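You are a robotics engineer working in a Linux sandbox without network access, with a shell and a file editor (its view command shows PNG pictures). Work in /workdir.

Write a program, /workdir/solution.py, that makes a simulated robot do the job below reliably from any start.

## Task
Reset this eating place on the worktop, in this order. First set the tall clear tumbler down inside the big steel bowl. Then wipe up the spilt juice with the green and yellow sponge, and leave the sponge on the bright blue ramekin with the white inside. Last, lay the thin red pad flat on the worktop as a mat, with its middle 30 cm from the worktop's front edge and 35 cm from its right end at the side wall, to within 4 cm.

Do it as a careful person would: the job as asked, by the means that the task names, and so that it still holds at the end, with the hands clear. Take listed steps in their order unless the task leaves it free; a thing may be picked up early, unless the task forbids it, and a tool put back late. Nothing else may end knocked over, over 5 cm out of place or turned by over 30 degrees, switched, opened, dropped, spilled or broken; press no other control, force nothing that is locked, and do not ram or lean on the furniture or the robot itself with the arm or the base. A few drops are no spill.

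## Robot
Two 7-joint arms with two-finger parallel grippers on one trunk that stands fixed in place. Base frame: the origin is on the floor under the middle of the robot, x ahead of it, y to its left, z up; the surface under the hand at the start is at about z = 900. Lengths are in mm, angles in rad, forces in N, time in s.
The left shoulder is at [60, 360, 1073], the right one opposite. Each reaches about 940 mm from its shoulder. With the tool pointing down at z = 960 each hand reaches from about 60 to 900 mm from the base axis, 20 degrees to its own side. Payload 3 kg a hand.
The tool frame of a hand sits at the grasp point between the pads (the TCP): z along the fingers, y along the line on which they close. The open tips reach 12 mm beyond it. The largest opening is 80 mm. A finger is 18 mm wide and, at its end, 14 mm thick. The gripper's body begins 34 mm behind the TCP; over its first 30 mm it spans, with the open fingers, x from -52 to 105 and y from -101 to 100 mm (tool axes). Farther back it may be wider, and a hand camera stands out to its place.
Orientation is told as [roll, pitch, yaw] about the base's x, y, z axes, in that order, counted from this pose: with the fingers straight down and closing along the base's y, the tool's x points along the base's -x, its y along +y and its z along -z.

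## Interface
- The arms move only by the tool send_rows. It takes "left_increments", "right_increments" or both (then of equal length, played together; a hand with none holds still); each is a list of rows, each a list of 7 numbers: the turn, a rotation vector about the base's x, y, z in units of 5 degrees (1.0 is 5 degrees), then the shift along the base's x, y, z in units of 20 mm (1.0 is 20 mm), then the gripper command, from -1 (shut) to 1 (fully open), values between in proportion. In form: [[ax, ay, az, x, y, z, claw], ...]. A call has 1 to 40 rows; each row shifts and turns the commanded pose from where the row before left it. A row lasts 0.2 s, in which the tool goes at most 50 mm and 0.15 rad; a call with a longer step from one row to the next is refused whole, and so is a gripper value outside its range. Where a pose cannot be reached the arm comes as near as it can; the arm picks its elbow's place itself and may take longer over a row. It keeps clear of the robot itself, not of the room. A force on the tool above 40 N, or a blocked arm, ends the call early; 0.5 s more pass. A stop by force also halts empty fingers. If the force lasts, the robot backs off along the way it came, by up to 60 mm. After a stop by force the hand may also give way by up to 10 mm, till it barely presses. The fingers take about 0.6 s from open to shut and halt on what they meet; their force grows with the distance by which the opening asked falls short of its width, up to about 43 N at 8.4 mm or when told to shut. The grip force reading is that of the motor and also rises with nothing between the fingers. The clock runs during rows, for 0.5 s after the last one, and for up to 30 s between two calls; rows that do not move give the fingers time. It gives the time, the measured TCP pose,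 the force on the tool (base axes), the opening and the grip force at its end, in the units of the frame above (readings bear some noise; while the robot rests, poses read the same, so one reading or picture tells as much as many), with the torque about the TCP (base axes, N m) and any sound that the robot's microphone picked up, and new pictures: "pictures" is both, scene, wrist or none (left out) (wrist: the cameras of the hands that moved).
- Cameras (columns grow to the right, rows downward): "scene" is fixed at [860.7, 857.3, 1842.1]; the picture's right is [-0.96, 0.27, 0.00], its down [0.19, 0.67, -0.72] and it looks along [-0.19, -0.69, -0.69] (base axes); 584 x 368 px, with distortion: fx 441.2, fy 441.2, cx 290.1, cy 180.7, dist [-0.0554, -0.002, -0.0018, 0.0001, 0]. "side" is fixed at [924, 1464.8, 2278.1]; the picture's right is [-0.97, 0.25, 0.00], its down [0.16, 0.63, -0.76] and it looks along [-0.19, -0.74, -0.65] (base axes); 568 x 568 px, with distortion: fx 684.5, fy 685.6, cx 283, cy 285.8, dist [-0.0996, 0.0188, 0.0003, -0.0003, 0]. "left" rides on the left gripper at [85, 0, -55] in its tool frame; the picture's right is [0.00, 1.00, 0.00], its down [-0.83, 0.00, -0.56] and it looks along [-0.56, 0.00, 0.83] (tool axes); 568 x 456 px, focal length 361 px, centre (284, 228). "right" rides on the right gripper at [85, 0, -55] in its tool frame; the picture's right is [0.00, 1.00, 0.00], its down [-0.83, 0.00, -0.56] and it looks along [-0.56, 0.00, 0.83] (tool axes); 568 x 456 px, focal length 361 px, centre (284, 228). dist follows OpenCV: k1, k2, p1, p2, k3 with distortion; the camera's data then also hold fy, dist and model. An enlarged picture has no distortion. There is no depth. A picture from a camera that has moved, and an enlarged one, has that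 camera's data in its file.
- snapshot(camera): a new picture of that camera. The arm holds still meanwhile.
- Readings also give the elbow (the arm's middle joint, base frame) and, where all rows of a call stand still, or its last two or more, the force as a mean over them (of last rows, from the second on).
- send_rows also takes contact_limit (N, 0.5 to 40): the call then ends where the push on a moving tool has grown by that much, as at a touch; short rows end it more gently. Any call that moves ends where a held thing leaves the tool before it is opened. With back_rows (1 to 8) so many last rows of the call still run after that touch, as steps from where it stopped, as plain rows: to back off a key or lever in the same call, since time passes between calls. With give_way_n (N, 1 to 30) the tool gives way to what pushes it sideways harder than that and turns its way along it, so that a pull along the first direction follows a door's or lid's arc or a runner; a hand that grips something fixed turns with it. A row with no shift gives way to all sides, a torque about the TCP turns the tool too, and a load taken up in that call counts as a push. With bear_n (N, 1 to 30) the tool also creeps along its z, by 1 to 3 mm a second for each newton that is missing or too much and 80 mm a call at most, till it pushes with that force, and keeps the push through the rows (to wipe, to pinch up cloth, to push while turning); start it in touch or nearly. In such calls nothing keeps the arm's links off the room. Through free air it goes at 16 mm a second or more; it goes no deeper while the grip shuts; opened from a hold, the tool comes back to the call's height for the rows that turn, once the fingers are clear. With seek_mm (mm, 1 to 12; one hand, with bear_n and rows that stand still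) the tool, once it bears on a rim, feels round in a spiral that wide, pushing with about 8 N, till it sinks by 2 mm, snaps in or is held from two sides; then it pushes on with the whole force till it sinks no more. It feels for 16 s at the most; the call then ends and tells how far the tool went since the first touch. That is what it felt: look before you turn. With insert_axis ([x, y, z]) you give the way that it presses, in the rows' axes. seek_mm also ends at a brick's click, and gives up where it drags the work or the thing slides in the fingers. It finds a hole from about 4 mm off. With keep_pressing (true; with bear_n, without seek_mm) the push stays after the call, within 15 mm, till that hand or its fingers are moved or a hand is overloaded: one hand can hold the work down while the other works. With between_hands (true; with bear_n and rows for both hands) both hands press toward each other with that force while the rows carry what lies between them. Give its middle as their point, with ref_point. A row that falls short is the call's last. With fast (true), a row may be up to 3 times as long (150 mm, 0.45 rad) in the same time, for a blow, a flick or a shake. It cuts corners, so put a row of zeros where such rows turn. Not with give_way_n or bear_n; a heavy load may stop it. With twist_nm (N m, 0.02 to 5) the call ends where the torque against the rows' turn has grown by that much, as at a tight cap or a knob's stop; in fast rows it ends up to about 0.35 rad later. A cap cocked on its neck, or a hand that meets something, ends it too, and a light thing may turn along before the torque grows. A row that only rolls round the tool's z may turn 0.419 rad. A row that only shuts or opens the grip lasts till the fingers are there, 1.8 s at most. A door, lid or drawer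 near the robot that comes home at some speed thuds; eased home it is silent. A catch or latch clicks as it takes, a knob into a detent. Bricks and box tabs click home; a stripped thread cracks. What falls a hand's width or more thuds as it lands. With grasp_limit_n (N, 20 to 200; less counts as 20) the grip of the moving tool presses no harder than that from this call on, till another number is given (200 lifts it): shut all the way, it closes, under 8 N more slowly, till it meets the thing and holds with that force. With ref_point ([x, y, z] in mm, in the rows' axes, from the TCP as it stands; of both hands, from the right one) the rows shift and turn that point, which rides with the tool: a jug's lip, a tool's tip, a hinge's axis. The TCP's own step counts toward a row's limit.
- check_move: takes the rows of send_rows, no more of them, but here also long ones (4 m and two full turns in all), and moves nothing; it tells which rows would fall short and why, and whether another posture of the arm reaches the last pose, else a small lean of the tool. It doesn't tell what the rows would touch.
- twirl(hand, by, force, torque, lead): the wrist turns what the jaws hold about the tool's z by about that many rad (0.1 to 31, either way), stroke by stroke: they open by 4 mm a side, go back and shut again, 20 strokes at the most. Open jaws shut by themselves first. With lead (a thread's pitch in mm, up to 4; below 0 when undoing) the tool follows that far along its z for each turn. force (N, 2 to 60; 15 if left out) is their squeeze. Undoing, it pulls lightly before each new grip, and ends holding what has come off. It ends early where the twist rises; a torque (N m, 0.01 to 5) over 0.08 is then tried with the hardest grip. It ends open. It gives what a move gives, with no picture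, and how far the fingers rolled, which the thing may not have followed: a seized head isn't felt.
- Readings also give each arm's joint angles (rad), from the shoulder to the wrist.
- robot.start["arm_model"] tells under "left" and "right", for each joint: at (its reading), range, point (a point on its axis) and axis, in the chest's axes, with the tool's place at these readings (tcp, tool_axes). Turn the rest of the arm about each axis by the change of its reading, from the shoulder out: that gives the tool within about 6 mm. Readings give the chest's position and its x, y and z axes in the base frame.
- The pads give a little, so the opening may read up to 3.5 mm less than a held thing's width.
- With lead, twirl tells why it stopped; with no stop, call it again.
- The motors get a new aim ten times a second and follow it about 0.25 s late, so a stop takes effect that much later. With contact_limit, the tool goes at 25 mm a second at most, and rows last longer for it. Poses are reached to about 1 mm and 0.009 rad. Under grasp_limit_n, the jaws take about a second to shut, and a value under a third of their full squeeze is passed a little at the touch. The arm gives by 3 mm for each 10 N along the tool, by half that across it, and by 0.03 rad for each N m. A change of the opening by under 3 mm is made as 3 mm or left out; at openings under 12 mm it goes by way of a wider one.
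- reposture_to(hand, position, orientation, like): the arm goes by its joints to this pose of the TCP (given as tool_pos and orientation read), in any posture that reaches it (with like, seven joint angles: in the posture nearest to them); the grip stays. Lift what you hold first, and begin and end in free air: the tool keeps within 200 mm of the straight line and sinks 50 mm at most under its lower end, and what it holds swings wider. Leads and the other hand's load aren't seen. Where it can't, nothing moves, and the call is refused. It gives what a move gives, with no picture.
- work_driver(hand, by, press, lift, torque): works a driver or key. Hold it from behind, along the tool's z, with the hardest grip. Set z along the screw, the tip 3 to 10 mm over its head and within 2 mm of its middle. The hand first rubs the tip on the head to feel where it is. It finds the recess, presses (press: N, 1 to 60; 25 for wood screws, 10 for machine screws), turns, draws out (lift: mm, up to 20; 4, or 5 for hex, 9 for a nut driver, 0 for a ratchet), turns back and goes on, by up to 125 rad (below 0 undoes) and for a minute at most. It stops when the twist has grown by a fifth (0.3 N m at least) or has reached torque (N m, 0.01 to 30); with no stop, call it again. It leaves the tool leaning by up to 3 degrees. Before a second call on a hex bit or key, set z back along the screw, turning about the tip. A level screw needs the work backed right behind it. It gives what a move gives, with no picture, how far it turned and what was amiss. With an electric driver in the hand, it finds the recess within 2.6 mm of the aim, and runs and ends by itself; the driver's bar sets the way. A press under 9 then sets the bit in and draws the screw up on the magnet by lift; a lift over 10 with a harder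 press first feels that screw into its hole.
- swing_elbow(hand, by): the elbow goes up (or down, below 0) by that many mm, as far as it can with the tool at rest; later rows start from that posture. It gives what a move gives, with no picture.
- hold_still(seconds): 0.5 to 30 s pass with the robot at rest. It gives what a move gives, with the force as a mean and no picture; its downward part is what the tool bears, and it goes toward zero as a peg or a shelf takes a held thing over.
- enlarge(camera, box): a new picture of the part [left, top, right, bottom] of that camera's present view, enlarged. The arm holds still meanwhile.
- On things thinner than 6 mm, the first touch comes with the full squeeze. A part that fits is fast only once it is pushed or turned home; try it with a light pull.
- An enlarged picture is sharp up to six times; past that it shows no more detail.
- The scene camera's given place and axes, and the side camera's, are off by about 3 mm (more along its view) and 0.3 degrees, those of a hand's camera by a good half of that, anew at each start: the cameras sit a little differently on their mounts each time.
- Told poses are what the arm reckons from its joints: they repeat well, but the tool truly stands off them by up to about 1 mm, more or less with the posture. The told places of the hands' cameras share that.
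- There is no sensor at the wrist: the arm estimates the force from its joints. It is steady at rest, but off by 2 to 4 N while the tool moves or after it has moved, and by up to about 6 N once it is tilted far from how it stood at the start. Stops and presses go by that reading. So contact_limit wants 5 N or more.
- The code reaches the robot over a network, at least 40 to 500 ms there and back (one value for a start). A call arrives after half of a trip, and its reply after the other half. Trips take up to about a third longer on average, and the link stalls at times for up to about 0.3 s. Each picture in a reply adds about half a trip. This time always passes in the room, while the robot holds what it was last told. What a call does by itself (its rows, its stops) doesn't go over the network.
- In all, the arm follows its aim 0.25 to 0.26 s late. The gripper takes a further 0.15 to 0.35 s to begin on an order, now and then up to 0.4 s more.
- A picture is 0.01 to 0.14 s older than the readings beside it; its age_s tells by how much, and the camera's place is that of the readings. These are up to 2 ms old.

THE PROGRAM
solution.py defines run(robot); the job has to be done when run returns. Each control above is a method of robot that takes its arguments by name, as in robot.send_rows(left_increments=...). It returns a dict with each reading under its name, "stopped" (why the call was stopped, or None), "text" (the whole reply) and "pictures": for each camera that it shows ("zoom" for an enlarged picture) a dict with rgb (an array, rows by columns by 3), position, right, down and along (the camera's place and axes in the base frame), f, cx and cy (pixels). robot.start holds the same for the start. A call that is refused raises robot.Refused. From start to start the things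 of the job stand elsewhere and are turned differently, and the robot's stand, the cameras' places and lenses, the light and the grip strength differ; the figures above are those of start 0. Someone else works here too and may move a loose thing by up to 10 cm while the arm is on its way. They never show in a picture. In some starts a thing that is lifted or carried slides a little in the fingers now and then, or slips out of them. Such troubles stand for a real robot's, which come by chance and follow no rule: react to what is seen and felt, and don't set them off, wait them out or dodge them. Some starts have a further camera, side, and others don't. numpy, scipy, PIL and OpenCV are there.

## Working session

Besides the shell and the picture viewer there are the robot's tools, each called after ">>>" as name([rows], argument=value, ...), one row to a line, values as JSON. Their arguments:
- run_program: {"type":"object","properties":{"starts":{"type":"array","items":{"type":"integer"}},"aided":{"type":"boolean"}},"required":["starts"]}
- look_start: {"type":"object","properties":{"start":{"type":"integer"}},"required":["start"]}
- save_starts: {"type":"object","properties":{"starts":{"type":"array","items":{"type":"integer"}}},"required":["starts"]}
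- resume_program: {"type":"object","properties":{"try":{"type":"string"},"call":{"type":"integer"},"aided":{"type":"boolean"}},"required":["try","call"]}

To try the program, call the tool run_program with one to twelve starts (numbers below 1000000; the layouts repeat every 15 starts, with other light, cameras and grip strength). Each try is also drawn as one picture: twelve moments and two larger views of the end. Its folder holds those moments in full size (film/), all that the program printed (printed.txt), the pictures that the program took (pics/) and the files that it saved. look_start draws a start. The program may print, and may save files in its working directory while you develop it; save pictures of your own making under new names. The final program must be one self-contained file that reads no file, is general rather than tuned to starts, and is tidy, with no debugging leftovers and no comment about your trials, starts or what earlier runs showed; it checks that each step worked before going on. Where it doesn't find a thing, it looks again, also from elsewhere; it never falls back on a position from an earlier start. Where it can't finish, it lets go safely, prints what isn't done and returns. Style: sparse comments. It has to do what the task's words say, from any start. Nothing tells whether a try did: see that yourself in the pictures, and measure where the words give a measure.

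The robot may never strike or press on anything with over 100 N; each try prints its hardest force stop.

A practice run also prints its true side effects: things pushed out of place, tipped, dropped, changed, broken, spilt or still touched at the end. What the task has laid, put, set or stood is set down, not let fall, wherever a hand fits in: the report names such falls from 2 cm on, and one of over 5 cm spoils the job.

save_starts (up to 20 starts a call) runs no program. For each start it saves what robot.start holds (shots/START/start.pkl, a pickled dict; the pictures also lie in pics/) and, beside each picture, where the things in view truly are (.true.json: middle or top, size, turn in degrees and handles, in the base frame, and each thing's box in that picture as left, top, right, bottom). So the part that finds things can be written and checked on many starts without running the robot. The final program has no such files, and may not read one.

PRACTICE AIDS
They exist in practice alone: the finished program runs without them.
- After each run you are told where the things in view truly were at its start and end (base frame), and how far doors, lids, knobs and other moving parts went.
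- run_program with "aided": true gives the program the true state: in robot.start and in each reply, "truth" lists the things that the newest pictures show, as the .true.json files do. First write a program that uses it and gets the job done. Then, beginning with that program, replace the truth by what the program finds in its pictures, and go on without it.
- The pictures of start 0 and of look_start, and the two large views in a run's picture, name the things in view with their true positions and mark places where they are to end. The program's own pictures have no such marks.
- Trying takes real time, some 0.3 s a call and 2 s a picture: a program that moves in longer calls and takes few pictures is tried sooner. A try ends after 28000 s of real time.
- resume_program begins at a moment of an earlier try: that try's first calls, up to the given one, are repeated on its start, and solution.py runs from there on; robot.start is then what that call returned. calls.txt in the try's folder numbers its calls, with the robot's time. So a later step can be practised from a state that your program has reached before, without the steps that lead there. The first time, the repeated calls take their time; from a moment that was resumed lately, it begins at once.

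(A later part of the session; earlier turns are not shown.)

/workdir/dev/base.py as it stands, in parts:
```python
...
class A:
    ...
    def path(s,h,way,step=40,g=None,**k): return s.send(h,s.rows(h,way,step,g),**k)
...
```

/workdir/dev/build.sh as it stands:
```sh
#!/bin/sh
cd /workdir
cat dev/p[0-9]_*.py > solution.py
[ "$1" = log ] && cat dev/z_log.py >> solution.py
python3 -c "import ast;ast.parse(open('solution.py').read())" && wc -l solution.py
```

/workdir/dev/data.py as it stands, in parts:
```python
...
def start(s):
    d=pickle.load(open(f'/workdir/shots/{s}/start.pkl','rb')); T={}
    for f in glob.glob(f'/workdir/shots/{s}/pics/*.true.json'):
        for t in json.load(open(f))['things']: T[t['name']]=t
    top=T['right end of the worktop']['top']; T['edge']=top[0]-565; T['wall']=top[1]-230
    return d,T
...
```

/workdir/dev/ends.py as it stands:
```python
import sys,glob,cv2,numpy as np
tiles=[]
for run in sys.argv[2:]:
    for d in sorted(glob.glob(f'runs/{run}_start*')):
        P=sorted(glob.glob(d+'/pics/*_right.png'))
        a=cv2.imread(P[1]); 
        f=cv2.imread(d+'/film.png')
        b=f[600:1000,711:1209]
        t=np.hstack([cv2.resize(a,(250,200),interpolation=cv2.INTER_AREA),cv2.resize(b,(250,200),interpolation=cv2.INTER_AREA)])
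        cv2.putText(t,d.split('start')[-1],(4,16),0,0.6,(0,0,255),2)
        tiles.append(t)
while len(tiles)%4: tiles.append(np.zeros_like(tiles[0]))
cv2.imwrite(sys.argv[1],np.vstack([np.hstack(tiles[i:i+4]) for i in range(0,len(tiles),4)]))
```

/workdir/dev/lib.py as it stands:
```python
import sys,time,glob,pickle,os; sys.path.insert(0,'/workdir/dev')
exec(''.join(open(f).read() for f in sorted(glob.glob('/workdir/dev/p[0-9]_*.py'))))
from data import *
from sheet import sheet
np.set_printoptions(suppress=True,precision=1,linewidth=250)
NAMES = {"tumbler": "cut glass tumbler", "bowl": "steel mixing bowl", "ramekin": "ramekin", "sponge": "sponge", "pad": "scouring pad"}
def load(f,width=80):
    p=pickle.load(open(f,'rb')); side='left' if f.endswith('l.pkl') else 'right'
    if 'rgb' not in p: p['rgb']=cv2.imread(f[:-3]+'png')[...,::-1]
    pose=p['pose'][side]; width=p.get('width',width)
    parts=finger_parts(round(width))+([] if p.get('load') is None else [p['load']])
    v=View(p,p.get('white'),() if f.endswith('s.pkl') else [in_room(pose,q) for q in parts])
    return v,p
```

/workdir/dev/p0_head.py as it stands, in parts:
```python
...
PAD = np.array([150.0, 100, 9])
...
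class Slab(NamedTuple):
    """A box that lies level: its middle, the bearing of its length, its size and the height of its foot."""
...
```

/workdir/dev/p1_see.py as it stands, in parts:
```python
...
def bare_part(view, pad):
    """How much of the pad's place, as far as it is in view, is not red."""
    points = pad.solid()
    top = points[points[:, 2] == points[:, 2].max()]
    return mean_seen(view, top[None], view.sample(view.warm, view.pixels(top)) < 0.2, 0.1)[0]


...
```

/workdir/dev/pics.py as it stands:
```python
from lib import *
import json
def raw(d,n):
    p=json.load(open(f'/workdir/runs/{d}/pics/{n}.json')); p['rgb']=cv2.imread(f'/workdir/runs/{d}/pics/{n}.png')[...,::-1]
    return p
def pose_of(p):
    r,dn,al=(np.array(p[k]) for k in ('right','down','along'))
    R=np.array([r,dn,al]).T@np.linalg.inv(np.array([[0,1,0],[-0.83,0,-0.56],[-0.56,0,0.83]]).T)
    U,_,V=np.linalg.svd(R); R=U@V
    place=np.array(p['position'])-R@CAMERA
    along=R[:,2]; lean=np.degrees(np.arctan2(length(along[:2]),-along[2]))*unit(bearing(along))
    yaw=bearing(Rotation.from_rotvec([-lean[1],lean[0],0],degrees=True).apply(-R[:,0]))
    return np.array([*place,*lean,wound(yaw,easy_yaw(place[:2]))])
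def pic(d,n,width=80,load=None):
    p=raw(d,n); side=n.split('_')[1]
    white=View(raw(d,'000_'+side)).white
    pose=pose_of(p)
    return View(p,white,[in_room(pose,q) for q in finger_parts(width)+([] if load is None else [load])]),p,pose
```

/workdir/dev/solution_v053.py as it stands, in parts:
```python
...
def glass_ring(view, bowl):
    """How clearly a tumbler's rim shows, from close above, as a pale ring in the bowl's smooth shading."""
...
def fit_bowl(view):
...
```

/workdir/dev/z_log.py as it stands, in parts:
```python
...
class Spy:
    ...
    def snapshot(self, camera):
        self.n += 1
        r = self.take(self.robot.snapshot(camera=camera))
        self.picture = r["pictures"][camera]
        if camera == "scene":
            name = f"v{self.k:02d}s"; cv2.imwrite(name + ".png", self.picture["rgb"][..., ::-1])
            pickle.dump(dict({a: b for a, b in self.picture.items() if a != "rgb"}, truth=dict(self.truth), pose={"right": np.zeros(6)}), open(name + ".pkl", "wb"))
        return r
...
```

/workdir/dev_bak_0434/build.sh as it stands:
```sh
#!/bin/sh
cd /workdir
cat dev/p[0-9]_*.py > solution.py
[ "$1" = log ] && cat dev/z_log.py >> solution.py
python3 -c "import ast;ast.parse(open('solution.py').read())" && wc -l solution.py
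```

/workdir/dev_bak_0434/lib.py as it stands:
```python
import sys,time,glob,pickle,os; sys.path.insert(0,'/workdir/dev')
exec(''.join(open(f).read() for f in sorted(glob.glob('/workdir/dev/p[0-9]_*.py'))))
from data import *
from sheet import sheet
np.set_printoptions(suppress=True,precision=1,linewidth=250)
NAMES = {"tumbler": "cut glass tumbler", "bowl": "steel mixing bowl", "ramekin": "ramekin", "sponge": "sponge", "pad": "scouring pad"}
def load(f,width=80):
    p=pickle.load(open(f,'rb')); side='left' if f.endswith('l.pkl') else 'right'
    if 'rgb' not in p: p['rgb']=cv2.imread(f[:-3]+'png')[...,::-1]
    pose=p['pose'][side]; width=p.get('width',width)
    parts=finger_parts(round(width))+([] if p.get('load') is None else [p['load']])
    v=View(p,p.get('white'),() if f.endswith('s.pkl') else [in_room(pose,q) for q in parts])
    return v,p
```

>>> run_program(starts=[6036,6037,6038,6039,6040,6041,6042,6043,6044,6045,6046,6047])

```text
start 6036: the program ran to its end; ended at 185 s after 123 calls; force stops 0; side effects: none; picture: runs/055_start6036/film.png
truly, at the start (base frame, mm): cut glass tumbler middle [705.0, -389.0, 959.0], turned -168.0 degrees; steel mixing bowl middle [530.0, 120.0, 953.0], turned -90.0 degrees; sponge middle [603.0, -92.0, 916.0]; ramekin middle [766.0, -111.0, 923.0], turned -170.0 degrees; scouring pad middle [536.0, -400.0, 905.0], turned -2.0 degrees; right end of the worktop top [965.0, -370.0, 900.0], turned -90.0 degrees; yellow egg separator middle [720.0, 88.0, 944.0], turned -115.0 degrees; oil bottle cap middle [820.0, 235.0, 1113.0], turned -80.0 degrees; clean floral bowl middle [730.0, 110.0, 928.0], turned -90.0 degrees; salt pot middle [700.0, 235.0, 920.0], turned -90.0 degrees; oil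 bottle middle [820.0, 235.0, 1009.0], turned -80.0 degrees; lemon juice jug middle [715.0, 345.0, 940.0], turned 110.0 degrees
truly, at the end (base frame, mm): cut glass tumbler middle [530.0, 114.0, 962.0], turned -120.0 degrees; steel mixing bowl middle [530.0, 120.0, 953.0], turned -90.0 degrees; sponge middle [765.0, -111.0, 962.0]; ramekin middle [766.0, -111.0, 923.0], turned -170.0 degrees; scouring pad middle [697.0, -244.0, 905.0], turned -2.0 degrees; right end of the worktop top [965.0, -370.0, 900.0], turned -90.0 degrees
truly, parts that move: dial turns from 0 (shut) to 355 (open) degrees: 0 at the start, 0 to 0 on the way, 0 at the end; kitchen scale tare button slides from 0 (shut) to 2 (open) mm: -0 at the start, -0 to -0 on the way, -0 at the end
All done.

start 6037: the program ran to its end; ended at 225 s after 146 calls; force stops 0; side effects: none; picture: runs/055_start6037/film.png
truly, at the start (base frame, mm): cut glass tumbler middle [826.0, -238.0, 959.0], turned 76.0 degrees; steel mixing bowl middle [580.0, 170.0, 953.0], turned -90.0 degrees; sponge middle [541.0, -8.0, 916.0]; ramekin middle [849.0, -34.0, 923.0], turned -88.0 degrees; scouring pad middle [520.0, -264.0, 905.0], turned 66.0 degrees; right end of the worktop top [1015.0, -320.0, 900.0], turned -90.0 degrees; oil bottle cap middle [870.0, 285.0, 1113.0], turned -80.0 degrees
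truly, at the end (base frame, mm): cut glass tumbler middle [578.0, 168.0, 962.0], turned 113.0 degrees; steel mixing bowl middle [580.0, 170.0, 953.0], turned -90.0 degrees; sponge middle [849.0, -34.0, 962.0]; ramekin middle [849.0, -34.0, 923.0], turned -88.0 degrees; scouring pad middle [746.0, -195.0, 905.0], turned 67.0 degrees; right end of the worktop top [1015.0, -320.0, 900.0], turned -90.0 degrees
truly, parts that move: dial turns from 0 (shut) to 355 (open) degrees: 0 at the start, 0 to 0 on the way, 0 at the end; kitchen scale tare button slides from 0 (shut) to 2 (open) mm: -0 at the start, -0 to -0 on the way, -0 at the end
All done.

start 6038: the program ran to its end; ended at 247 s after 148 calls; force stops 0; side effects: none; picture: runs/055_start6038/film.png
truly, at the start (base frame, mm): cut glass tumbler middle [811.0, -203.0, 959.0], turned -128.0 degrees; steel mixing bowl middle [530.0, 170.0, 953.0], turned -90.0 degrees; sponge middle [535.0, 6.0, 916.0]; ramekin middle [700.0, 20.0, 923.0], turned -90.0 degrees; scouring pad middle [484.0, -248.0, 905.0], turned 3.0 degrees; right end of the worktop top [965.0, -320.0, 900.0], turned -90.0 degrees; yellow egg separator middle [720.0, 138.0, 944.0], turned -115.0 degrees; clean floral bowl middle [730.0, 160.0, 928.0], turned -90.0 degrees; oil bottle cap middle [820.0, 285.0, 1113.0], turned -80.0 degrees; salt pot middle [700.0, 285.0, 920.0], turned -90.0 degrees
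truly, at the end (base frame, mm): cut glass tumbler middle [529.0, 168.0, 962.0], turned -86.0 degrees; steel mixing bowl middle [530.0, 170.0, 953.0], turned -90.0 degrees; sponge middle [703.0, 17.0, 962.0]; ramekin middle [700.0, 20.0, 923.0], turned -90.0 degrees; scouring pad middle [696.0, -196.0, 905.0], turned 3.0 degrees; right end of the worktop top [965.0, -320.0, 900.0], turned -90.0 degrees
truly, parts that move: dial turns from 0 (shut) to 355 (open) degrees: 0 at the start, 0 to 0 on the way, 0 at the end; kitchen scale tare button slides from 0 (shut) to 2 (open) mm: -0 at the start, -0 to -0 on the way, -0 at the end
All done.

start 6039: the program ran to its end; ended at 192 s after 127 calls; force stops 0; side effects: none; picture: runs/055_start6039/film.png
truly, at the start (base frame, mm): cut glass tumbler middle [803.0, -354.0, 959.0], turned 80.0 degrees; steel mixing bowl middle [503.0, 247.0, 953.0], turned 164.0 degrees; sponge middle [455.0, -89.0, 916.0]; ramekin middle [700.0, -30.0, 923.0], turned -90.0 degrees; scouring pad middle [467.0, -474.0, 905.0], turned -49.0 degrees; right end of the worktop top [965.0, -370.0, 900.0], turned -90.0 degrees; oil bottle cap middle [820.0, 235.0, 1113.0], turned -80.0 degrees; yellow egg separator middle [720.0, 88.0, 944.0], turned -115.0 degrees
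truly, at the end (base frame, mm): cut glass tumbler middle [507.0, 245.0, 962.0], turned 131.0 degrees; steel mixing bowl middle [503.0, 247.0, 953.0], turned 164.0 degrees; sponge middle [702.0, -33.0, 962.0]; ramekin middle [700.0, -30.0, 923.0], turned -90.0 degrees; scouring pad middle [698.0, -252.0, 905.0], turned -49.0 degrees; right end of the worktop top [965.0, -370.0, 900.0], turned -90.0 degrees
truly, parts that move: dial turns from 0 (shut) to 355 (open) degrees: 0 at the start, 0 to 0 on the way, 0 at the end; kitchen scale tare button slides from 0 (shut) to 2 (open) mm: -0 at the start, -0 to -0 on the way, -0 at the end
All done.

start 6040: the program ran to its end; ended at 186 s after 125 calls; force stops 0; side effects: none; picture: runs/055_start6040/film.png
truly, at the start (base frame, mm): cut glass tumbler middle [778.0, -183.0, 959.0], turned -123.0 degrees; steel mixing bowl middle [562.0, 175.0, 953.0], turned -90.0 degrees; sponge middle [571.0, -15.0, 916.0]; ramekin middle [750.0, 20.0, 923.0], turned -90.0 degrees; scouring pad middle [555.0, -437.0, 905.0], turned -32.0 degrees; right end of the worktop top [1015.0, -320.0, 900.0], turned -90.0 degrees; oil bottle cap middle [870.0, 285.0, 1113.0], turned -80.0 degrees; yellow egg separator middle [770.0, 138.0, 944.0], turned -115.0 degrees; salt pot middle [750.0, 285.0, 920.0], turned -90.0 degrees; clean floral bowl middle [780.0, 160.0, 928.0], turned -90.0 degrees
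truly, at the end (base frame, mm): cut glass tumbler middle [562.0, 172.0, 962.0], turned -90.0 degrees; steel mixing bowl middle [562.0, 175.0, 953.0], turned -90.0 degrees; sponge middle [752.0, 15.0, 962.0]; ramekin middle [750.0, 20.0, 923.0], turned -90.0 degrees; scouring pad middle [751.0, -196.0, 905.0], turned -32.0 degrees; right end of the worktop top [1015.0, -320.0, 900.0], turned -90.0 degrees
truly, parts that move: dial turns from 0 (shut) to 355 (open) degrees: 0 at the start, 0 to 0 on the way, 0 at the end; kitchen scale tare button slides from 0 (shut) to 2 (open) mm: -0 at the start, -0 to -0 on the way, -0 at the end
All done.

start 6041: the program ran to its end; ended at 192 s after 122 calls; force stops 0; side effects: none; picture: runs/055_start6041/film.png
truly, at the start (base frame, mm): cut glass tumbler middle [889.0, -309.0, 959.0], turned -7.0 degrees; steel mixing bowl middle [615.0, 205.0, 953.0], turned 83.0 degrees; sponge middle [553.0, -23.0, 916.0]; ramekin middle [801.0, -28.0, 923.0], turned -127.0 degrees; scouring pad middle [641.0, -410.0, 905.0], turned -43.0 degrees; right end of the worktop top [1065.0, -320.0, 900.0], turned -90.0 degrees; oil bottle cap middle [920.0, 285.0, 1113.0], turned -80.0 degrees; yellow egg separator middle [820.0, 138.0, 944.0], turned -115.0 degrees; salt pot middle [800.0, 285.0, 920.0], turned -90.0 degrees; clean floral bowl middle [830.0, 160.0, 928.0], turned -90.0 degrees; oil bottle middle [920.0, 285.0, 1009.0], turned -80.0 degrees; lemon juice jug middle [815.0, 395.0, 940.0], turned 110.0 degrees
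truly, at the end (base frame, mm): cut glass tumbler middle [615.0, 205.0, 962.0], turned 35.0 degrees; steel mixing bowl middle [615.0, 205.0, 953.0], turned 83.0 degrees; sponge middle [802.0, -25.0, 962.0]; ramekin middle [801.0, -28.0, 923.0], turned -127.0 degrees; scouring pad middle [797.0, -190.0, 905.0], turned -43.0 degrees; right end of the worktop top [1065.0, -320.0, 900.0], turned -90.0 degrees
truly, parts that move: dial turns from 0 (shut) to 355 (open) degrees: 0 at the start, 0 to 0 on the way, 0 at the end; kitchen scale tare button slides from 0 (shut) to 2 (open) mm: -0 at the start, -0 to -0 on the way, -0 at the end
All done.

start 6042: the program ran to its end; ended at 197 s after 121 calls; force stops 0; side effects: none; picture: runs/055_start6042/film.png
truly, at the start (base frame, mm): cut glass tumbler middle [796.0, -183.0, 959.0], turned 41.0 degrees; steel mixing bowl middle [492.0, 163.0, 953.0], turned 10.0 degrees; sponge middle [497.0, -56.0, 916.0]; ramekin middle [700.0, 20.0, 923.0], turned -90.0 degrees; scouring pad middle [512.0, -352.0, 905.0], turned -26.0 degrees; right end of the worktop top [965.0, -320.0, 900.0], turned -90.0 degrees; oil bottle cap middle [820.0, 285.0, 1113.0], turned -80.0 degrees; yellow egg separator middle [720.0, 138.0, 944.0], turned -115.0 degrees; oil bottle middle [820.0, 285.0, 1009.0], turned -80.0 degrees; clean floral bowl middle [730.0, 160.0, 928.0], turned -90.0 degrees; salt pot middle [700.0, 285.0, 920.0], turned -90.0 degrees; lemon juice jug middle [715.0, 395.0, 940.0], turned 110.0 degrees; kitchen scale tare button middle [884.0, 135.0, 919.0], slid to -0.0 (shut 0.0, open 2.0)
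truly, at the end (base frame, mm): cut glass tumbler middle [486.0, 161.0, 962.0], turned 78.0 degrees; steel mixing bowl middle [492.0, 163.0, 953.0], turned 10.0 degrees; sponge middle [706.0, 16.0, 962.0]; ramekin middle [700.0, 20.0, 923.0], turned -90.0 degrees; scouring pad middle [699.0, -197.0, 905.0], turned -26.0 degrees; right end of the worktop top [965.0, -320.0, 900.0], turned -90.0 degrees
truly, parts that move: kitchen scale tare button slides from 0 (shut) to 2 (open) mm: -0 at the start, -0 to -0 on the way, -0 at the end; dial turns from 0 (shut) to 355 (open) degrees: 0 at the start, 0 to 0 on the way, 0 at the end
All done.

start 6043: the program ran to its end; ended at 261 s after 152 calls; force stops 1, the hardest at 40 N; side effects: none; picture: runs/055_start6043/film.png
truly, at the start (base frame, mm): cut glass tumbler middle [871.0, -304.0, 959.0], turned 154.0 degrees; steel mixing bowl middle [593.0, 193.0, 953.0], turned -8.0 degrees; sponge middle [590.0, -37.0, 916.0]; ramekin middle [925.0, -25.0, 923.0], turned 177.0 degrees; scouring pad middle [601.0, -296.0, 905.0], turned -3.0 degrees; right end of the worktop top [1065.0, -320.0, 900.0], turned -90.0 degrees; oil bottle cap middle [920.0, 285.0, 1113.0], turned -80.0 degrees; yellow egg separator middle [820.0, 138.0, 944.0], turned -115.0 degrees; clean floral bowl middle [830.0, 160.0, 928.0], turned -90.0 degrees; salt pot middle [800.0, 285.0, 920.0], turned -90.0 degrees; oil bottle middle [920.0, 285.0, 1009.0], turned -80.0 degrees; lemon juice jug middle [815.0, 395.0, 940.0], turned 110.0 degrees
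truly, at the end (base frame, mm): cut glass tumbler middle [587.0, 189.0, 962.0], turned -164.0 degrees; steel mixing bowl middle [593.0, 193.0, 953.0], turned -8.0 degrees; sponge middle [926.0, -22.0, 962.0]; ramekin middle [925.0, -25.0, 923.0], turned 177.0 degrees; scouring pad middle [799.0, -202.0, 905.0], turned -3.0 degrees; right end of the worktop top [1065.0, -320.0, 900.0], turned -90.0 degrees
truly, parts that move: dial turns from 0 (shut) to 355 (open) degrees: 0 at the start, 0 to 0 on the way, 0 at the end; kitchen scale tare button slides from 0 (shut) to 2 (open) mm: -0 at the start, -0 to -0 on the way, -0 at the end
lay the pad in its place: stopped in row 25 (right hand): the force on the tool passed its limit at 40 N (the readings are from after the stop); the commanded pose is now the measured one
All done.

start 6044: the program ran to its end; ended at 227 s after 124 calls; force stops 0; side effects: none; picture: runs/055_start6044/film.png
truly, at the start (base frame, mm): cut glass tumbler middle [959.0, -193.0, 959.0], turned -116.0 degrees; steel mixing bowl middle [598.0, 156.0, 953.0], turned 4.0 degrees; sponge middle [587.0, -32.0, 916.0]; ramekin middle [791.0, -42.0, 923.0], turned 90.0 degrees; scouring pad middle [816.0, -328.0, 905.0], turned 12.0 degrees; right end of the worktop top [1065.0, -320.0, 900.0], turned -90.0 degrees; yellow egg separator middle [820.0, 138.0, 944.0], turned -115.0 degrees; salt pot middle [800.0, 285.0, 920.0], turned -90.0 degrees; oil bottle cap middle [920.0, 285.0, 1113.0], turned -80.0 degrees; clean floral bowl middle [830.0, 160.0, 928.0], turned -90.0 degrees
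truly, at the end (base frame, mm): cut glass tumbler middle [597.0, 153.0, 962.0], turned -83.0 degrees; steel mixing bowl middle [598.0, 156.0, 953.0], turned 4.0 degrees; sponge middle [791.0, -42.0, 962.0]; ramekin middle [791.0, -42.0, 923.0], turned 90.0 degrees; scouring pad middle [803.0, -198.0, 905.0], turned 12.0 degrees; right end of the worktop top [1065.0, -320.0, 900.0], turned -90.0 degrees
truly, parts that move: dial turns from 0 (shut) to 355 (open) degrees: 0 at the start, 0 to 0 on the way, 0 at the end; kitchen scale tare button slides from 0 (shut) to 2 (open) mm: -0 at the start, -0 to -0 on the way, -0 at the end
All done.

start 6045: the program ran to its end; ended at 248 s after 132 calls; force stops 0; side effects: none; picture: runs/055_start6045/film.png
truly, at the start (base frame, mm): cut glass tumbler middle [756.0, -277.0, 959.0], turned 153.0 degrees; steel mixing bowl middle [508.0, 276.0, 953.0], turned -77.0 degrees; sponge middle [571.0, 74.0, 916.0]; ramekin middle [700.0, 20.0, 923.0], turned -90.0 degrees; scouring pad middle [537.0, -334.0, 905.0], turned 161.0 degrees; right end of the worktop top [965.0, -320.0, 900.0], turned -90.0 degrees; oil bottle cap middle [820.0, 285.0, 1113.0], turned -80.0 degrees; yellow egg separator middle [720.0, 138.0, 944.0], turned -115.0 degrees; salt pot middle [700.0, 285.0, 920.0], turned -90.0 degrees; clean floral bowl middle [730.0, 160.0, 928.0], turned -90.0 degrees; oil bottle middle [820.0, 285.0, 1009.0], turned -80.0 degrees; lemon juice jug middle [715.0, 395.0, 940.0], turned 110.0 degrees
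truly, at the end (base frame, mm): cut glass tumbler middle [504.0, 273.0, 962.0], turned -159.0 degrees; steel mixing bowl middle [508.0, 276.0, 953.0], turned -77.0 degrees; sponge middle [702.0, 10.0, 962.0]; ramekin middle [700.0, 20.0, 923.0], turned -90.0 degrees; scouring pad middle [700.0, -197.0, 905.0], turned 162.0 degrees; right end of the worktop top [965.0, -320.0, 900.0], turned -90.0 degrees
truly, parts that move: dial turns from 0 (shut) to 355 (open) degrees: 0 at the start, 0 to 0 on the way, 0 at the end; kitchen scale tare button slides from 0 (shut) to 2 (open) mm: -0 at the start, -0 to -0 on the way, -0 at the end
All done.

start 6046: the program ran to its end; ended at 314 s after 157 calls; force stops 0; side effects: none; picture: runs/055_start6046/film.png
truly, at the start (base frame, mm): cut glass tumbler middle [729.0, -216.0, 959.0], turned -50.0 degrees; steel mixing bowl middle [530.0, 170.0, 953.0], turned -90.0 degrees; sponge middle [577.0, -6.0, 916.0]; ramekin middle [700.0, 20.0, 923.0], turned -90.0 degrees; scouring pad middle [460.0, -332.0, 905.0], turned 54.0 degrees; right end of the worktop top [965.0, -320.0, 900.0], turned -90.0 degrees; oil bottle cap middle [820.0, 285.0, 1113.0], turned -80.0 degrees; yellow egg separator middle [720.0, 138.0, 944.0], turned -115.0 degrees
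truly, at the end (base frame, mm): cut glass tumbler middle [530.0, 171.0, 962.0], turned -8.0 degrees; steel mixing bowl middle [530.0, 170.0, 953.0], turned -90.0 degrees; sponge middle [700.0, 14.0, 962.0]; ramekin middle [700.0, 20.0, 923.0], turned -90.0 degrees; scouring pad middle [700.0, -194.0, 905.0], turned 55.0 degrees; right end of the worktop top [965.0, -320.0, 900.0], turned -90.0 degrees
truly, parts that move: dial turns from 0 (shut) to 355 (open) degrees: 0 at the start, 0 to 0 on the way, 0 at the end; kitchen scale tare button slides from 0 (shut) to 2 (open) mm: -0 at the start, -0 to -0 on the way, -0 at the end
set the tumbler in the bowl: stopped in row 4 (right hand): the held thing left the tool; the commanded pose is now the measured one
All done.

start 6047: the program ran to its end; ended at 176 s after 120 calls; force stops 0; side effects: none; picture: runs/055_start6047/film.png
truly, at the start (base frame, mm): cut glass tumbler middle [898.0, -296.0, 959.0], turned -146.0 degrees; steel mixing bowl middle [541.0, 168.0, 953.0], turned 94.0 degrees; sponge middle [534.0, -37.0, 916.0]; ramekin middle [750.0, 20.0, 923.0], turned -90.0 degrees; scouring pad middle [714.0, -360.0, 905.0], turned -113.0 degrees; right end of the worktop top [1015.0, -320.0, 900.0], turned -90.0 degrees; oil bottle cap middle [870.0, 285.0, 1113.0], turned -80.0 degrees; yellow egg separator middle [770.0, 138.0, 944.0], turned -115.0 degrees
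truly, at the end (base frame, mm): cut glass tumbler middle [539.0, 166.0, 962.0], turned -104.0 degrees; steel mixing bowl middle [541.0, 168.0, 953.0], turned 94.0 degrees; sponge middle [753.0, 15.0, 962.0]; ramekin middle [750.0, 20.0, 923.0], turned -90.0 degrees; scouring pad middle [751.0, -200.0, 905.0], turned -113.0 degrees; right end of the worktop top [1015.0, -320.0, 900.0], turned -90.0 degrees
truly, parts that move: dial turns from 0 (shut) to 355 (open) degrees: 0 at the start, 0 to 0 on the way, 0 at the end; kitchen scale tare button slides from 0 (shut) to 2 (open) mm: -0 at the start, -0 to -0 on the way, -0 at the end
All done.
```

```bash
cd /workdir && python dev/ends.py dev/ends053.png 053 054 055; tail -48 runs/055_start6043/calls.txt | awk '{printf "%s %s %s | ", $1,$2,$4}'; echo; python - <<'E'
import sys,glob,os; sys.path.insert(0,'/workdir/dev')
from pics import *
np.set_printoptions(suppress=True,precision=1)
for f in sorted(glob.glob('/workdir/runs/055_start6043/pics/*_right.json'))[-12:]:
    n=os.path.basename(f)[:-5]; print(n,pose_of(raw('055_start6043',n)))
E
```

```text
105 177.9 reposture_to | 106 180.6 send_rows | 107 181.9 send_rows | 108 182.2 snapshot | 109 185.2 send_rows | 110 186.3 send_rows | 111 188.5 send_rows | 112 188.7 snapshot | 113 189.0 snapshot | 114 190.1 send_rows | 115 191.5 send_rows | 116 193.2 send_rows | 117 195.3 send_rows | 118 196.5 reposture_to | 119 196.8 snapshot | 120 200.0 send_rows | 121 201.2 send_rows | 122 201.4 snapshot | 123 203.1 check_move | 124 205.2 send_rows | 125 205.4 snapshot | 126 207.8 send_rows | 127 208.9 send_rows | 128 211.3 send_rows | 129 211.5 snapshot | 130 217.3 send_rows | 131 219.8 send_rows | 132 221.1 send_rows | 133 225.0 send_rows | 134 227.5 send_rows | 135 230.0 send_rows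 | 136 232.0 send_rows | 137 234.1 send_rows | 138 234.3 snapshot | 139 237.2 check_move | 140 239.9 send_rows | 141 241.4 send_rows | 142 241.6 snapshot | 143 244.3 send_rows | 144 245.5 send_rows | 145 247.8 send_rows | 146 248.0 snapshot | 147 252.4 send_rows | 148 253.9 send_rows | 149 256.4 send_rows | 150 256.6 snapshot | 151 259.9 send_rows | 152 261.0 send_rows | 
100_right [ 807.8  -71.3 1179.6   28.2   11.   134.9]
114_right [ 792.2 -355.6 1197.9   11.7    0.4  166.2]
119_right [ 757.2 -337.8 1007.9   44.8    0.8  181. ]
133_right [ 790.2 -133.9 1037.8   44.6   -0.1  179.8]
145_right [ 849.1  -76.2 1179.9   33.4   13.3  180.2]
149_right [ 667.6 -301.5 1189.7   -0.1   -0.1  171.9]
152_right [ 597.7 -293.  1079.5   11.7   -0.7  177.5]
157_right [ 601.4 -294.4  920.8   11.7   -0.4  177.4]
167_right [ 536.6 -293.9 1189.2    0.2    0.    -0.1]
172_right [ 769.5 -275.3 1078.4   -9.9    6.6  -33.3]
176_right [ 766.6 -270.4  922.8   -9.8    6.6  -33.1]
181_right [ 722.5 -167.9 1183.6    5.5    1.   -33.4]
```

View /workdir/dev/ends053.png

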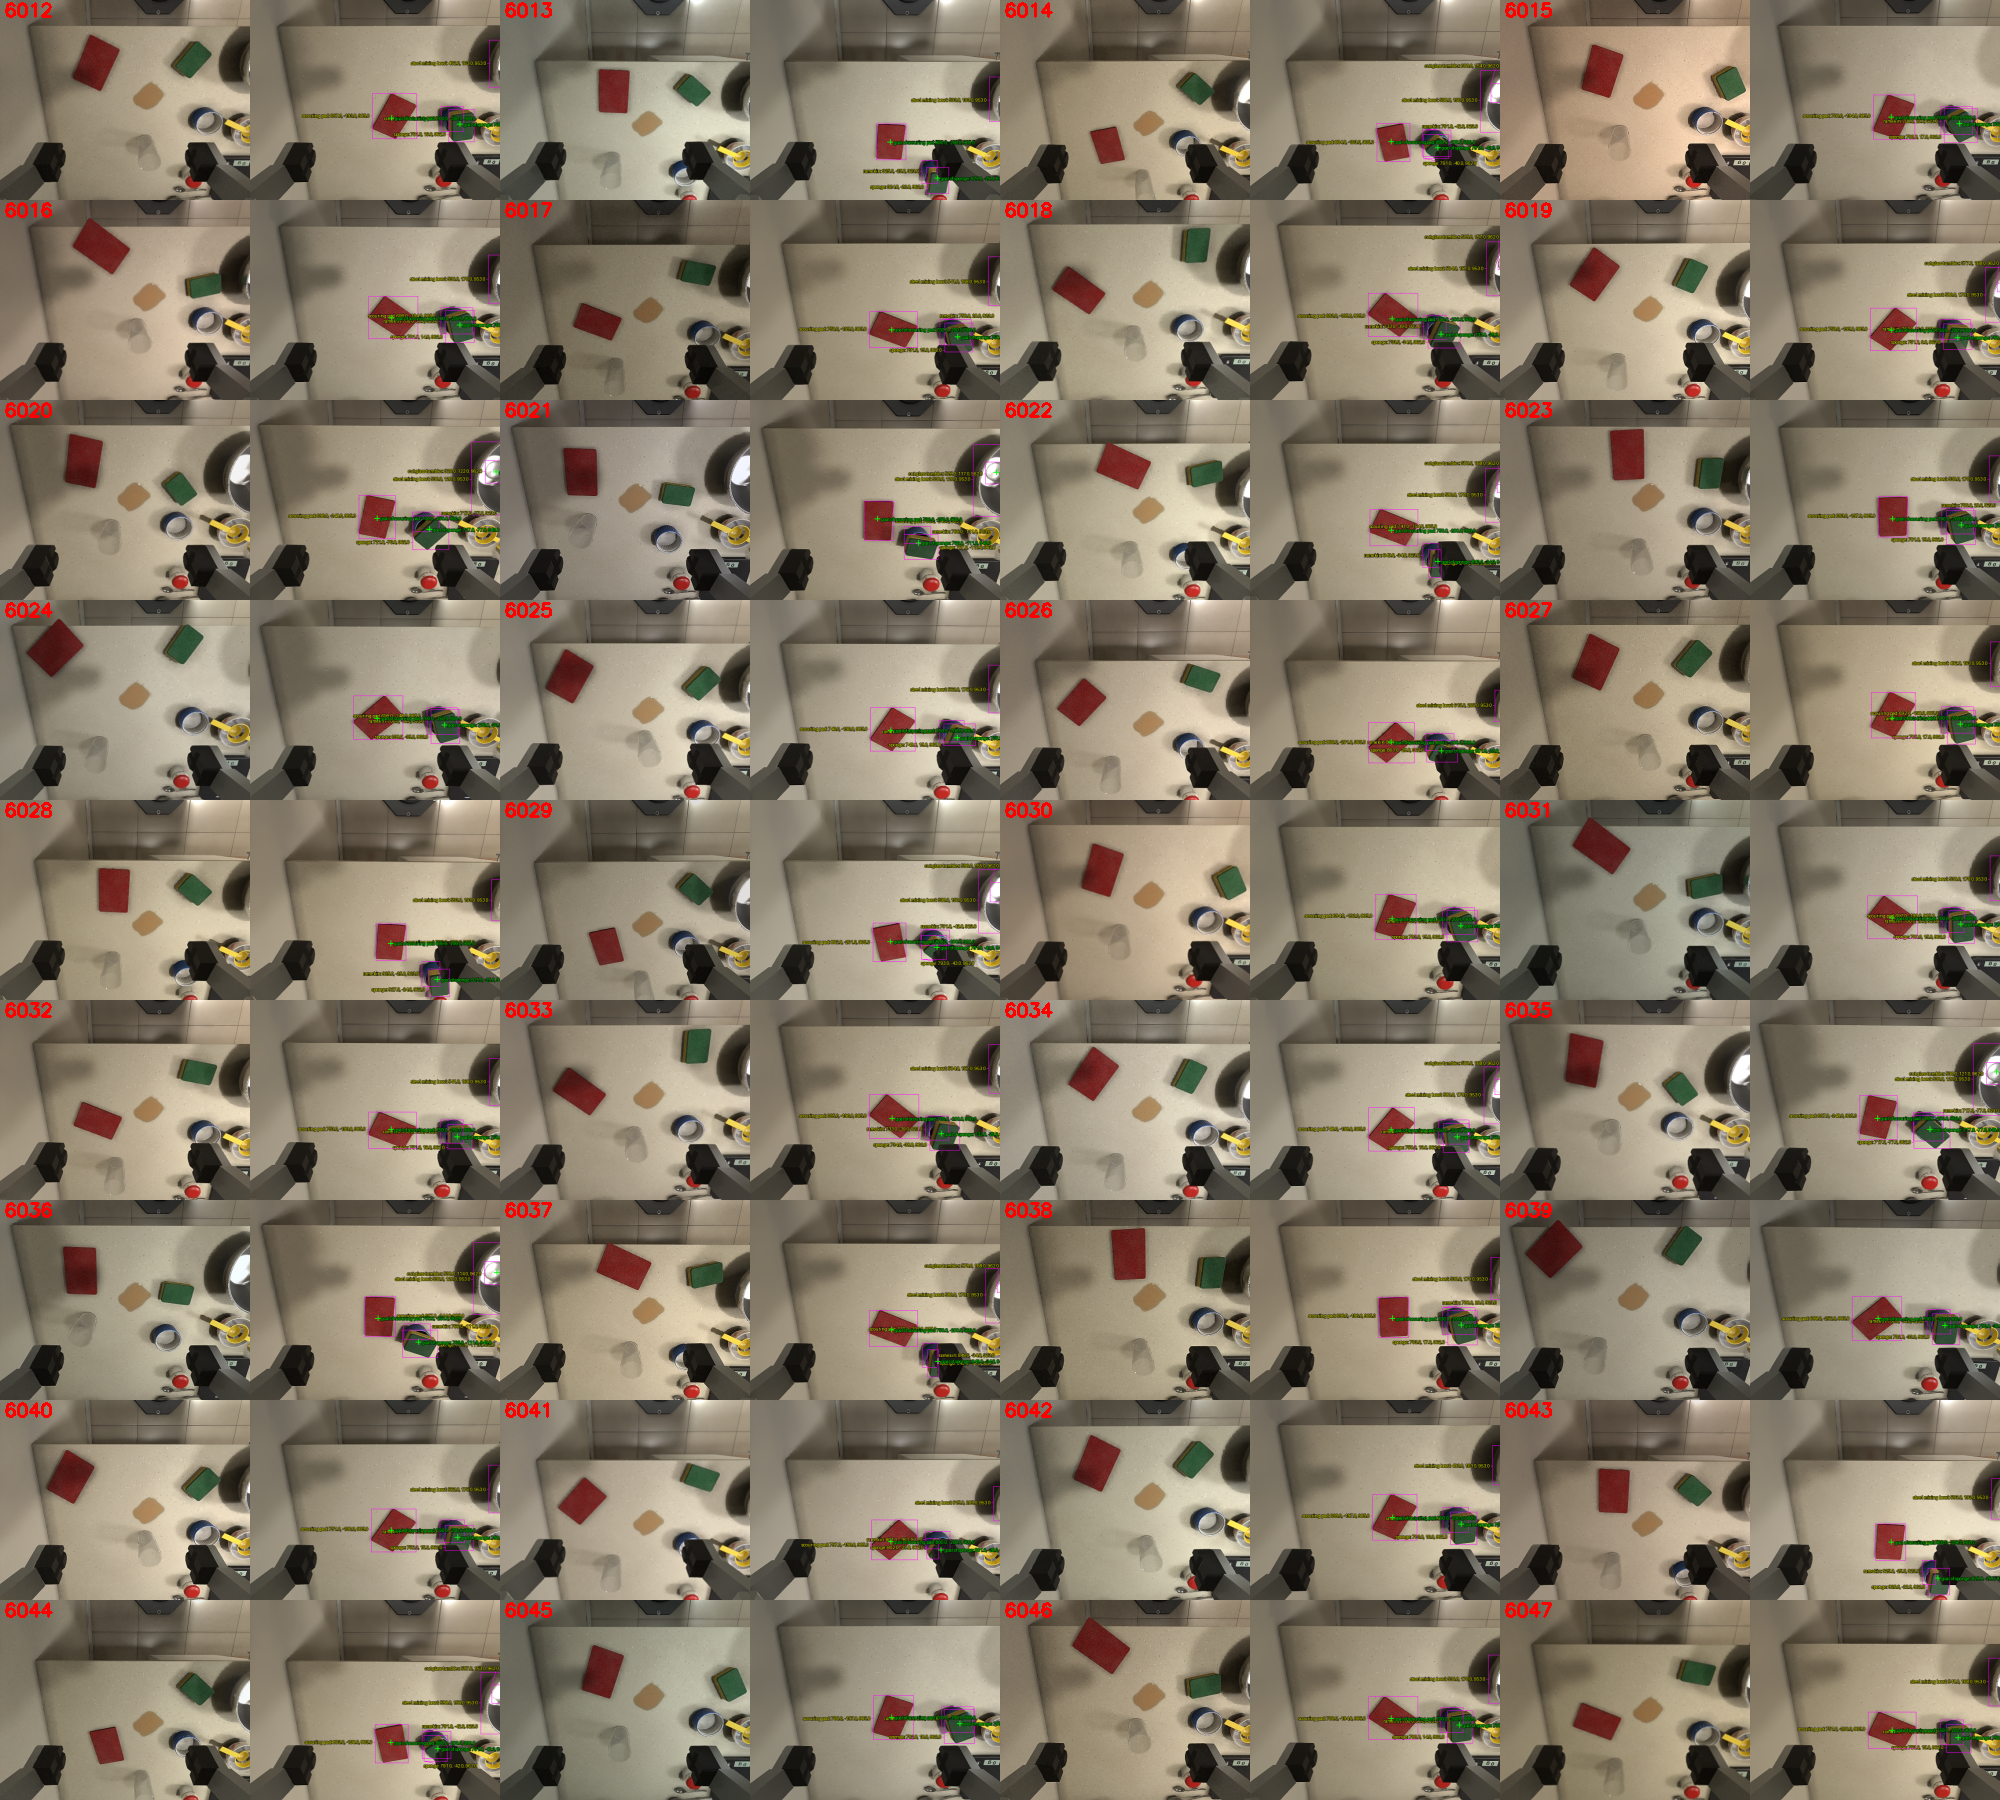

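View /workdir/runs/055_start6043/film.png

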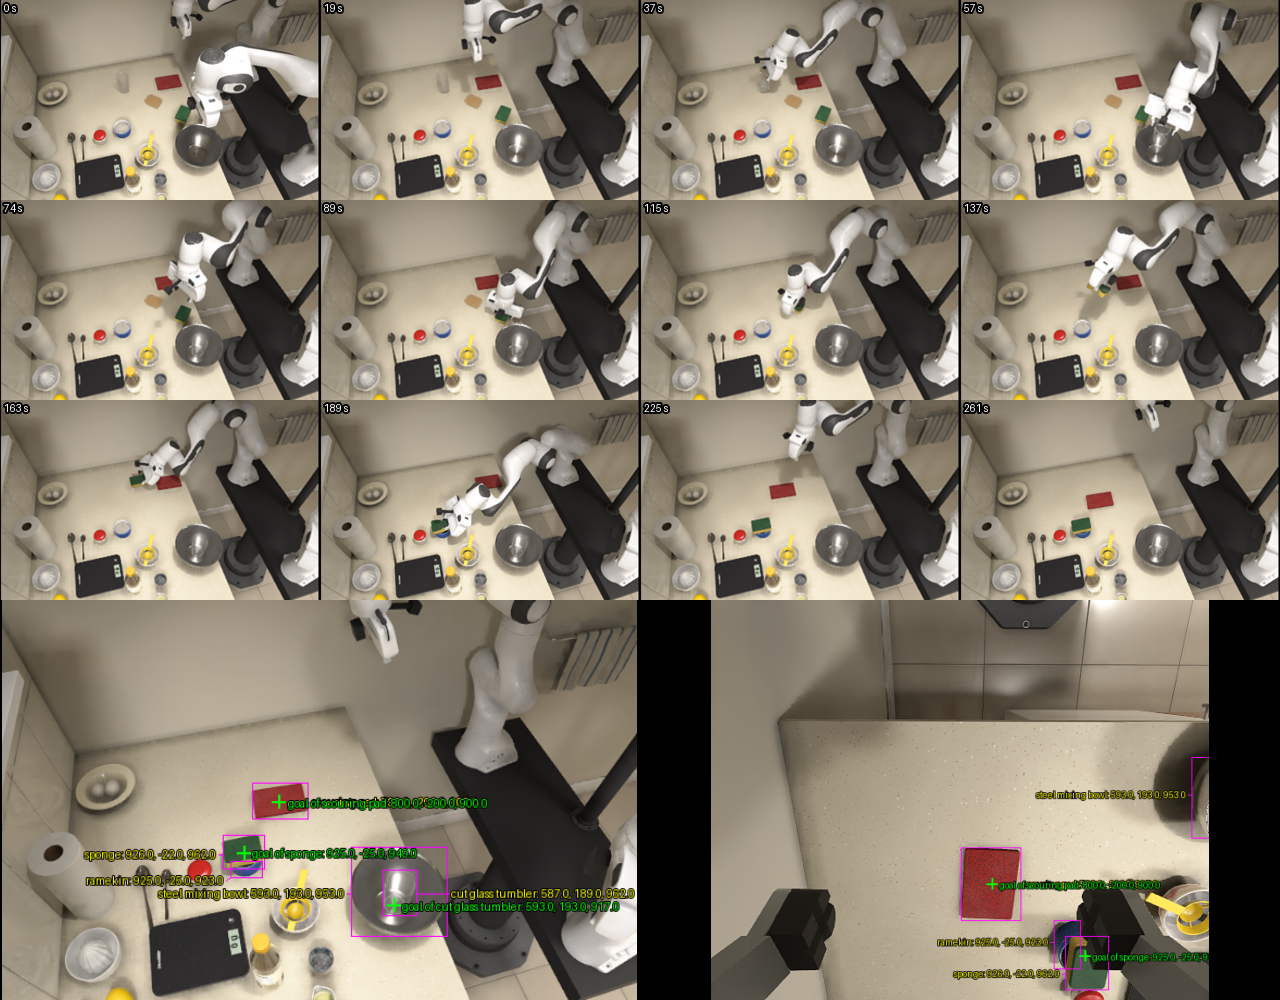

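```bash
cd /workdir && cat > solution.py <<'E'
import cv2
def run(robot):
    for k in ("stopped","right_tool_pos","right_force","right_elbow"): print(k, robot.start.get(k))
    p = robot.snapshot(camera="right")["pictures"]["right"]
    cv2.imwrite("touch.png", p["rgb"][..., ::-1])
E
```

```text
(no output)
```

>>> resume_program(try="055_start6043", call=130)

```text
start 6043: the program ran to its end; ended at 218 s after 1 calls; force stops 1, the hardest at 40 N; side effects: scouring pad is still touched; picture: runs/056_start6043/film.png
truly, at the start (base frame, mm): cut glass tumbler middle [871.0, -304.0, 959.0], turned 154.0 degrees; steel mixing bowl middle [593.0, 193.0, 953.0], turned -8.0 degrees; sponge middle [590.0, -37.0, 916.0]; ramekin middle [925.0, -25.0, 923.0], turned 177.0 degrees; scouring pad middle [601.0, -296.0, 905.0], turned -3.0 degrees; right end of the worktop top [1065.0, -320.0, 900.0], turned -90.0 degrees; oil bottle cap middle [920.0, 285.0, 1113.0], turned -80.0 degrees; yellow egg separator middle [820.0, 138.0, 944.0], turned -115.0 degrees; clean floral bowl middle [830.0, 160.0, 928.0], turned -90.0 degrees; salt pot middle [800.0, 285.0, 920.0], turned -90.0 degrees; oil bottle middle [920.0, 285.0, 1009.0], turned -80.0 degrees; lemon juice jug middle [815.0, 395.0, 940.0], turned 110.0 degrees
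truly, at the end (base frame, mm): cut glass tumbler middle [587.0, 189.0, 962.0], turned -164.0 degrees; steel mixing bowl middle [593.0, 193.0, 953.0], turned -8.0 degrees; sponge middle [926.0, -22.0, 962.0]; ramekin middle [925.0, -25.0, 923.0], turned 177.0 degrees; scouring pad middle [768.0, -268.0, 900.0], turned -3.0 degrees; right end of the worktop top [1065.0, -320.0, 900.0], turned -90.0 degrees; yellow egg separator middle [820.0, 138.0, 944.0], turned -115.0 degrees; kitchen timer middle [1040.0, 0.0, 917.0], turned -110.0 degrees; dial middle [1040.0, 0.0, 948.0], turned to 0.0 degrees (shut 0.0, open 355.0); clean floral bowl middle [830.0, 160.0, 928.0], turned -90.0 degrees
truly, parts that move: dial turns from 0 (shut) to 355 (open) degrees: 0 at the start, 0 to 0 on the way, 0 at the end; kitchen scale tare button slides from 0 (shut) to 2 (open) mm: -0 at the start, -0 to -0 on the way, -0 at the end
stopped stopped in row 25 (right hand): the force on the tool passed its limit at 40 N (the readings are from after the stop); the commanded pose is now the measured one
right_tool_pos [701.1, -246.4, 921.2]
right_force [-1.2, -1.7, 1.7]
right_elbow [260.0, -336.0, 1330.1]
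```

```bash
cd /workdir && sh dev/build.sh && cmp solution.py dev/solution_v053.py && echo same; ls runs/054_start6035/pics | tr '\n' ' '; python - <<'E'
import sys,glob,os; sys.path.insert(0,'/workdir/dev')
from pics import *
np.set_printoptions(suppress=True,precision=1)
for f in sorted(glob.glob('/workdir/runs/054_start6035/pics/*_right.json'))[5:11]:
    n=os.path.basename(f)[:-5]; v,p,pose=pic('054_start6035',n); print(n,pose, fit_bowl(v), glass_ring(v,np.array([530.,120])))
E
```

```text
1270 solution.py
same
000_left.json 000_left.png 000_right.json 000_right.png 000_scene.json 000_scene.png 000_side.json 000_side.png 007_right.json 007_right.png 008_right.json 008_right.png 013_right.json 013_right.png 017_right.json 017_right.png 025_right.json 025_right.png 029_right.json 029_right.png 043_right.json 043_right.png 045_left.json 045_left.png 047_scene.json 047_scene.png 054_right.json 054_right.png 062_right.json 062_right.png 065_right.json 065_right.png 072_right.json 072_right.png 074_right.json 074_right.png 087_right.json 087_right.png 104_right.json 104_right.png 106_right.json 106_right.png 111_right.json 111_right.png 116_left.json 116_left.png 117_scene.json 117_scene.png 122_right.json 122_right.png 126_right.json 126_right.png 129_right.json 129_right.png 134_right.json 134_right.png 140_right.json 140_right.png 144_right.json 144_right.png 148_right.json 148_right.png 153_right.json 153_right.png 025_right [ 691.5 -309.7 1063.    34.5    2.6  184.5] (array([ 632.7, -195.7]), np.float64(0.1010625316223862)) 0.0
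029_right [ 729.3 -302.8 1006.6   34.7    2.9  184.4] (array([ 817.3, -197.7]), np.float64(0.05989822961409592)) 0.0
043_right [ 524.1  120.2 1143.8   24.3   25.1  225.9] (array([531., 119.]), np.float64(0.8419388297723535)) 0.11658764
054_right [ 498.2   90.4 1067.6   24.1   24.9  225.9] (array([528.3, 122. ]), np.float64(0.9610293517914472)) 0.039532423
062_right [ 519.9 -260.2 1340.1  -14.6    0.2    0.3] (array([523.3, 119. ]), np.float64(0.4789602875470817)) 0.0
065_right [ 522.8  -81.  1189.6   -0.    -0.1    0.3] (array([526.7, 121.3]), np.float64(0.8203663766056093)) 0.0
```

View /workdir/runs/054_start6024/film.png

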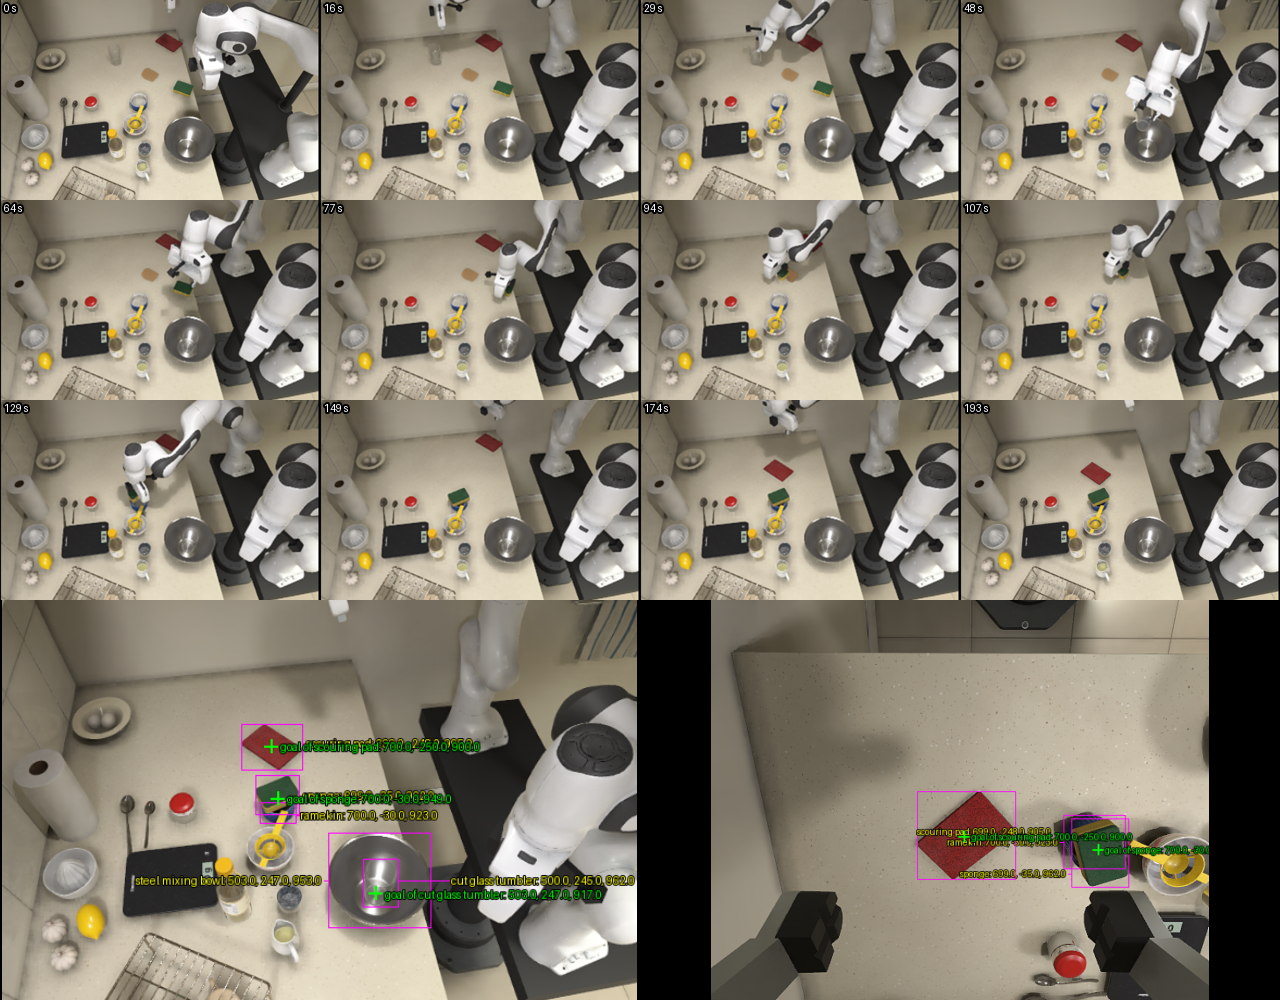

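```bash
cd /workdir && python - <<'E'
import sys,glob,os; sys.path.insert(0,'/workdir/dev')
from pics import *
v,p,pose=pic('055_start6043','157_right',20)
print('bare',bare_part(v,Slab(np.array([601.,-296]),-3,PAD)))
ims=[cv2.imread(f) for f in ('runs/055_start6043/pics/157_right.png','runs/056_start6043/touch.png','runs/054_start6035/pics/054_right.png')]
cv2.imwrite('dev/touch.png',np.hstack(ims))
E
```

```text
bare 0.25663716814159293
```

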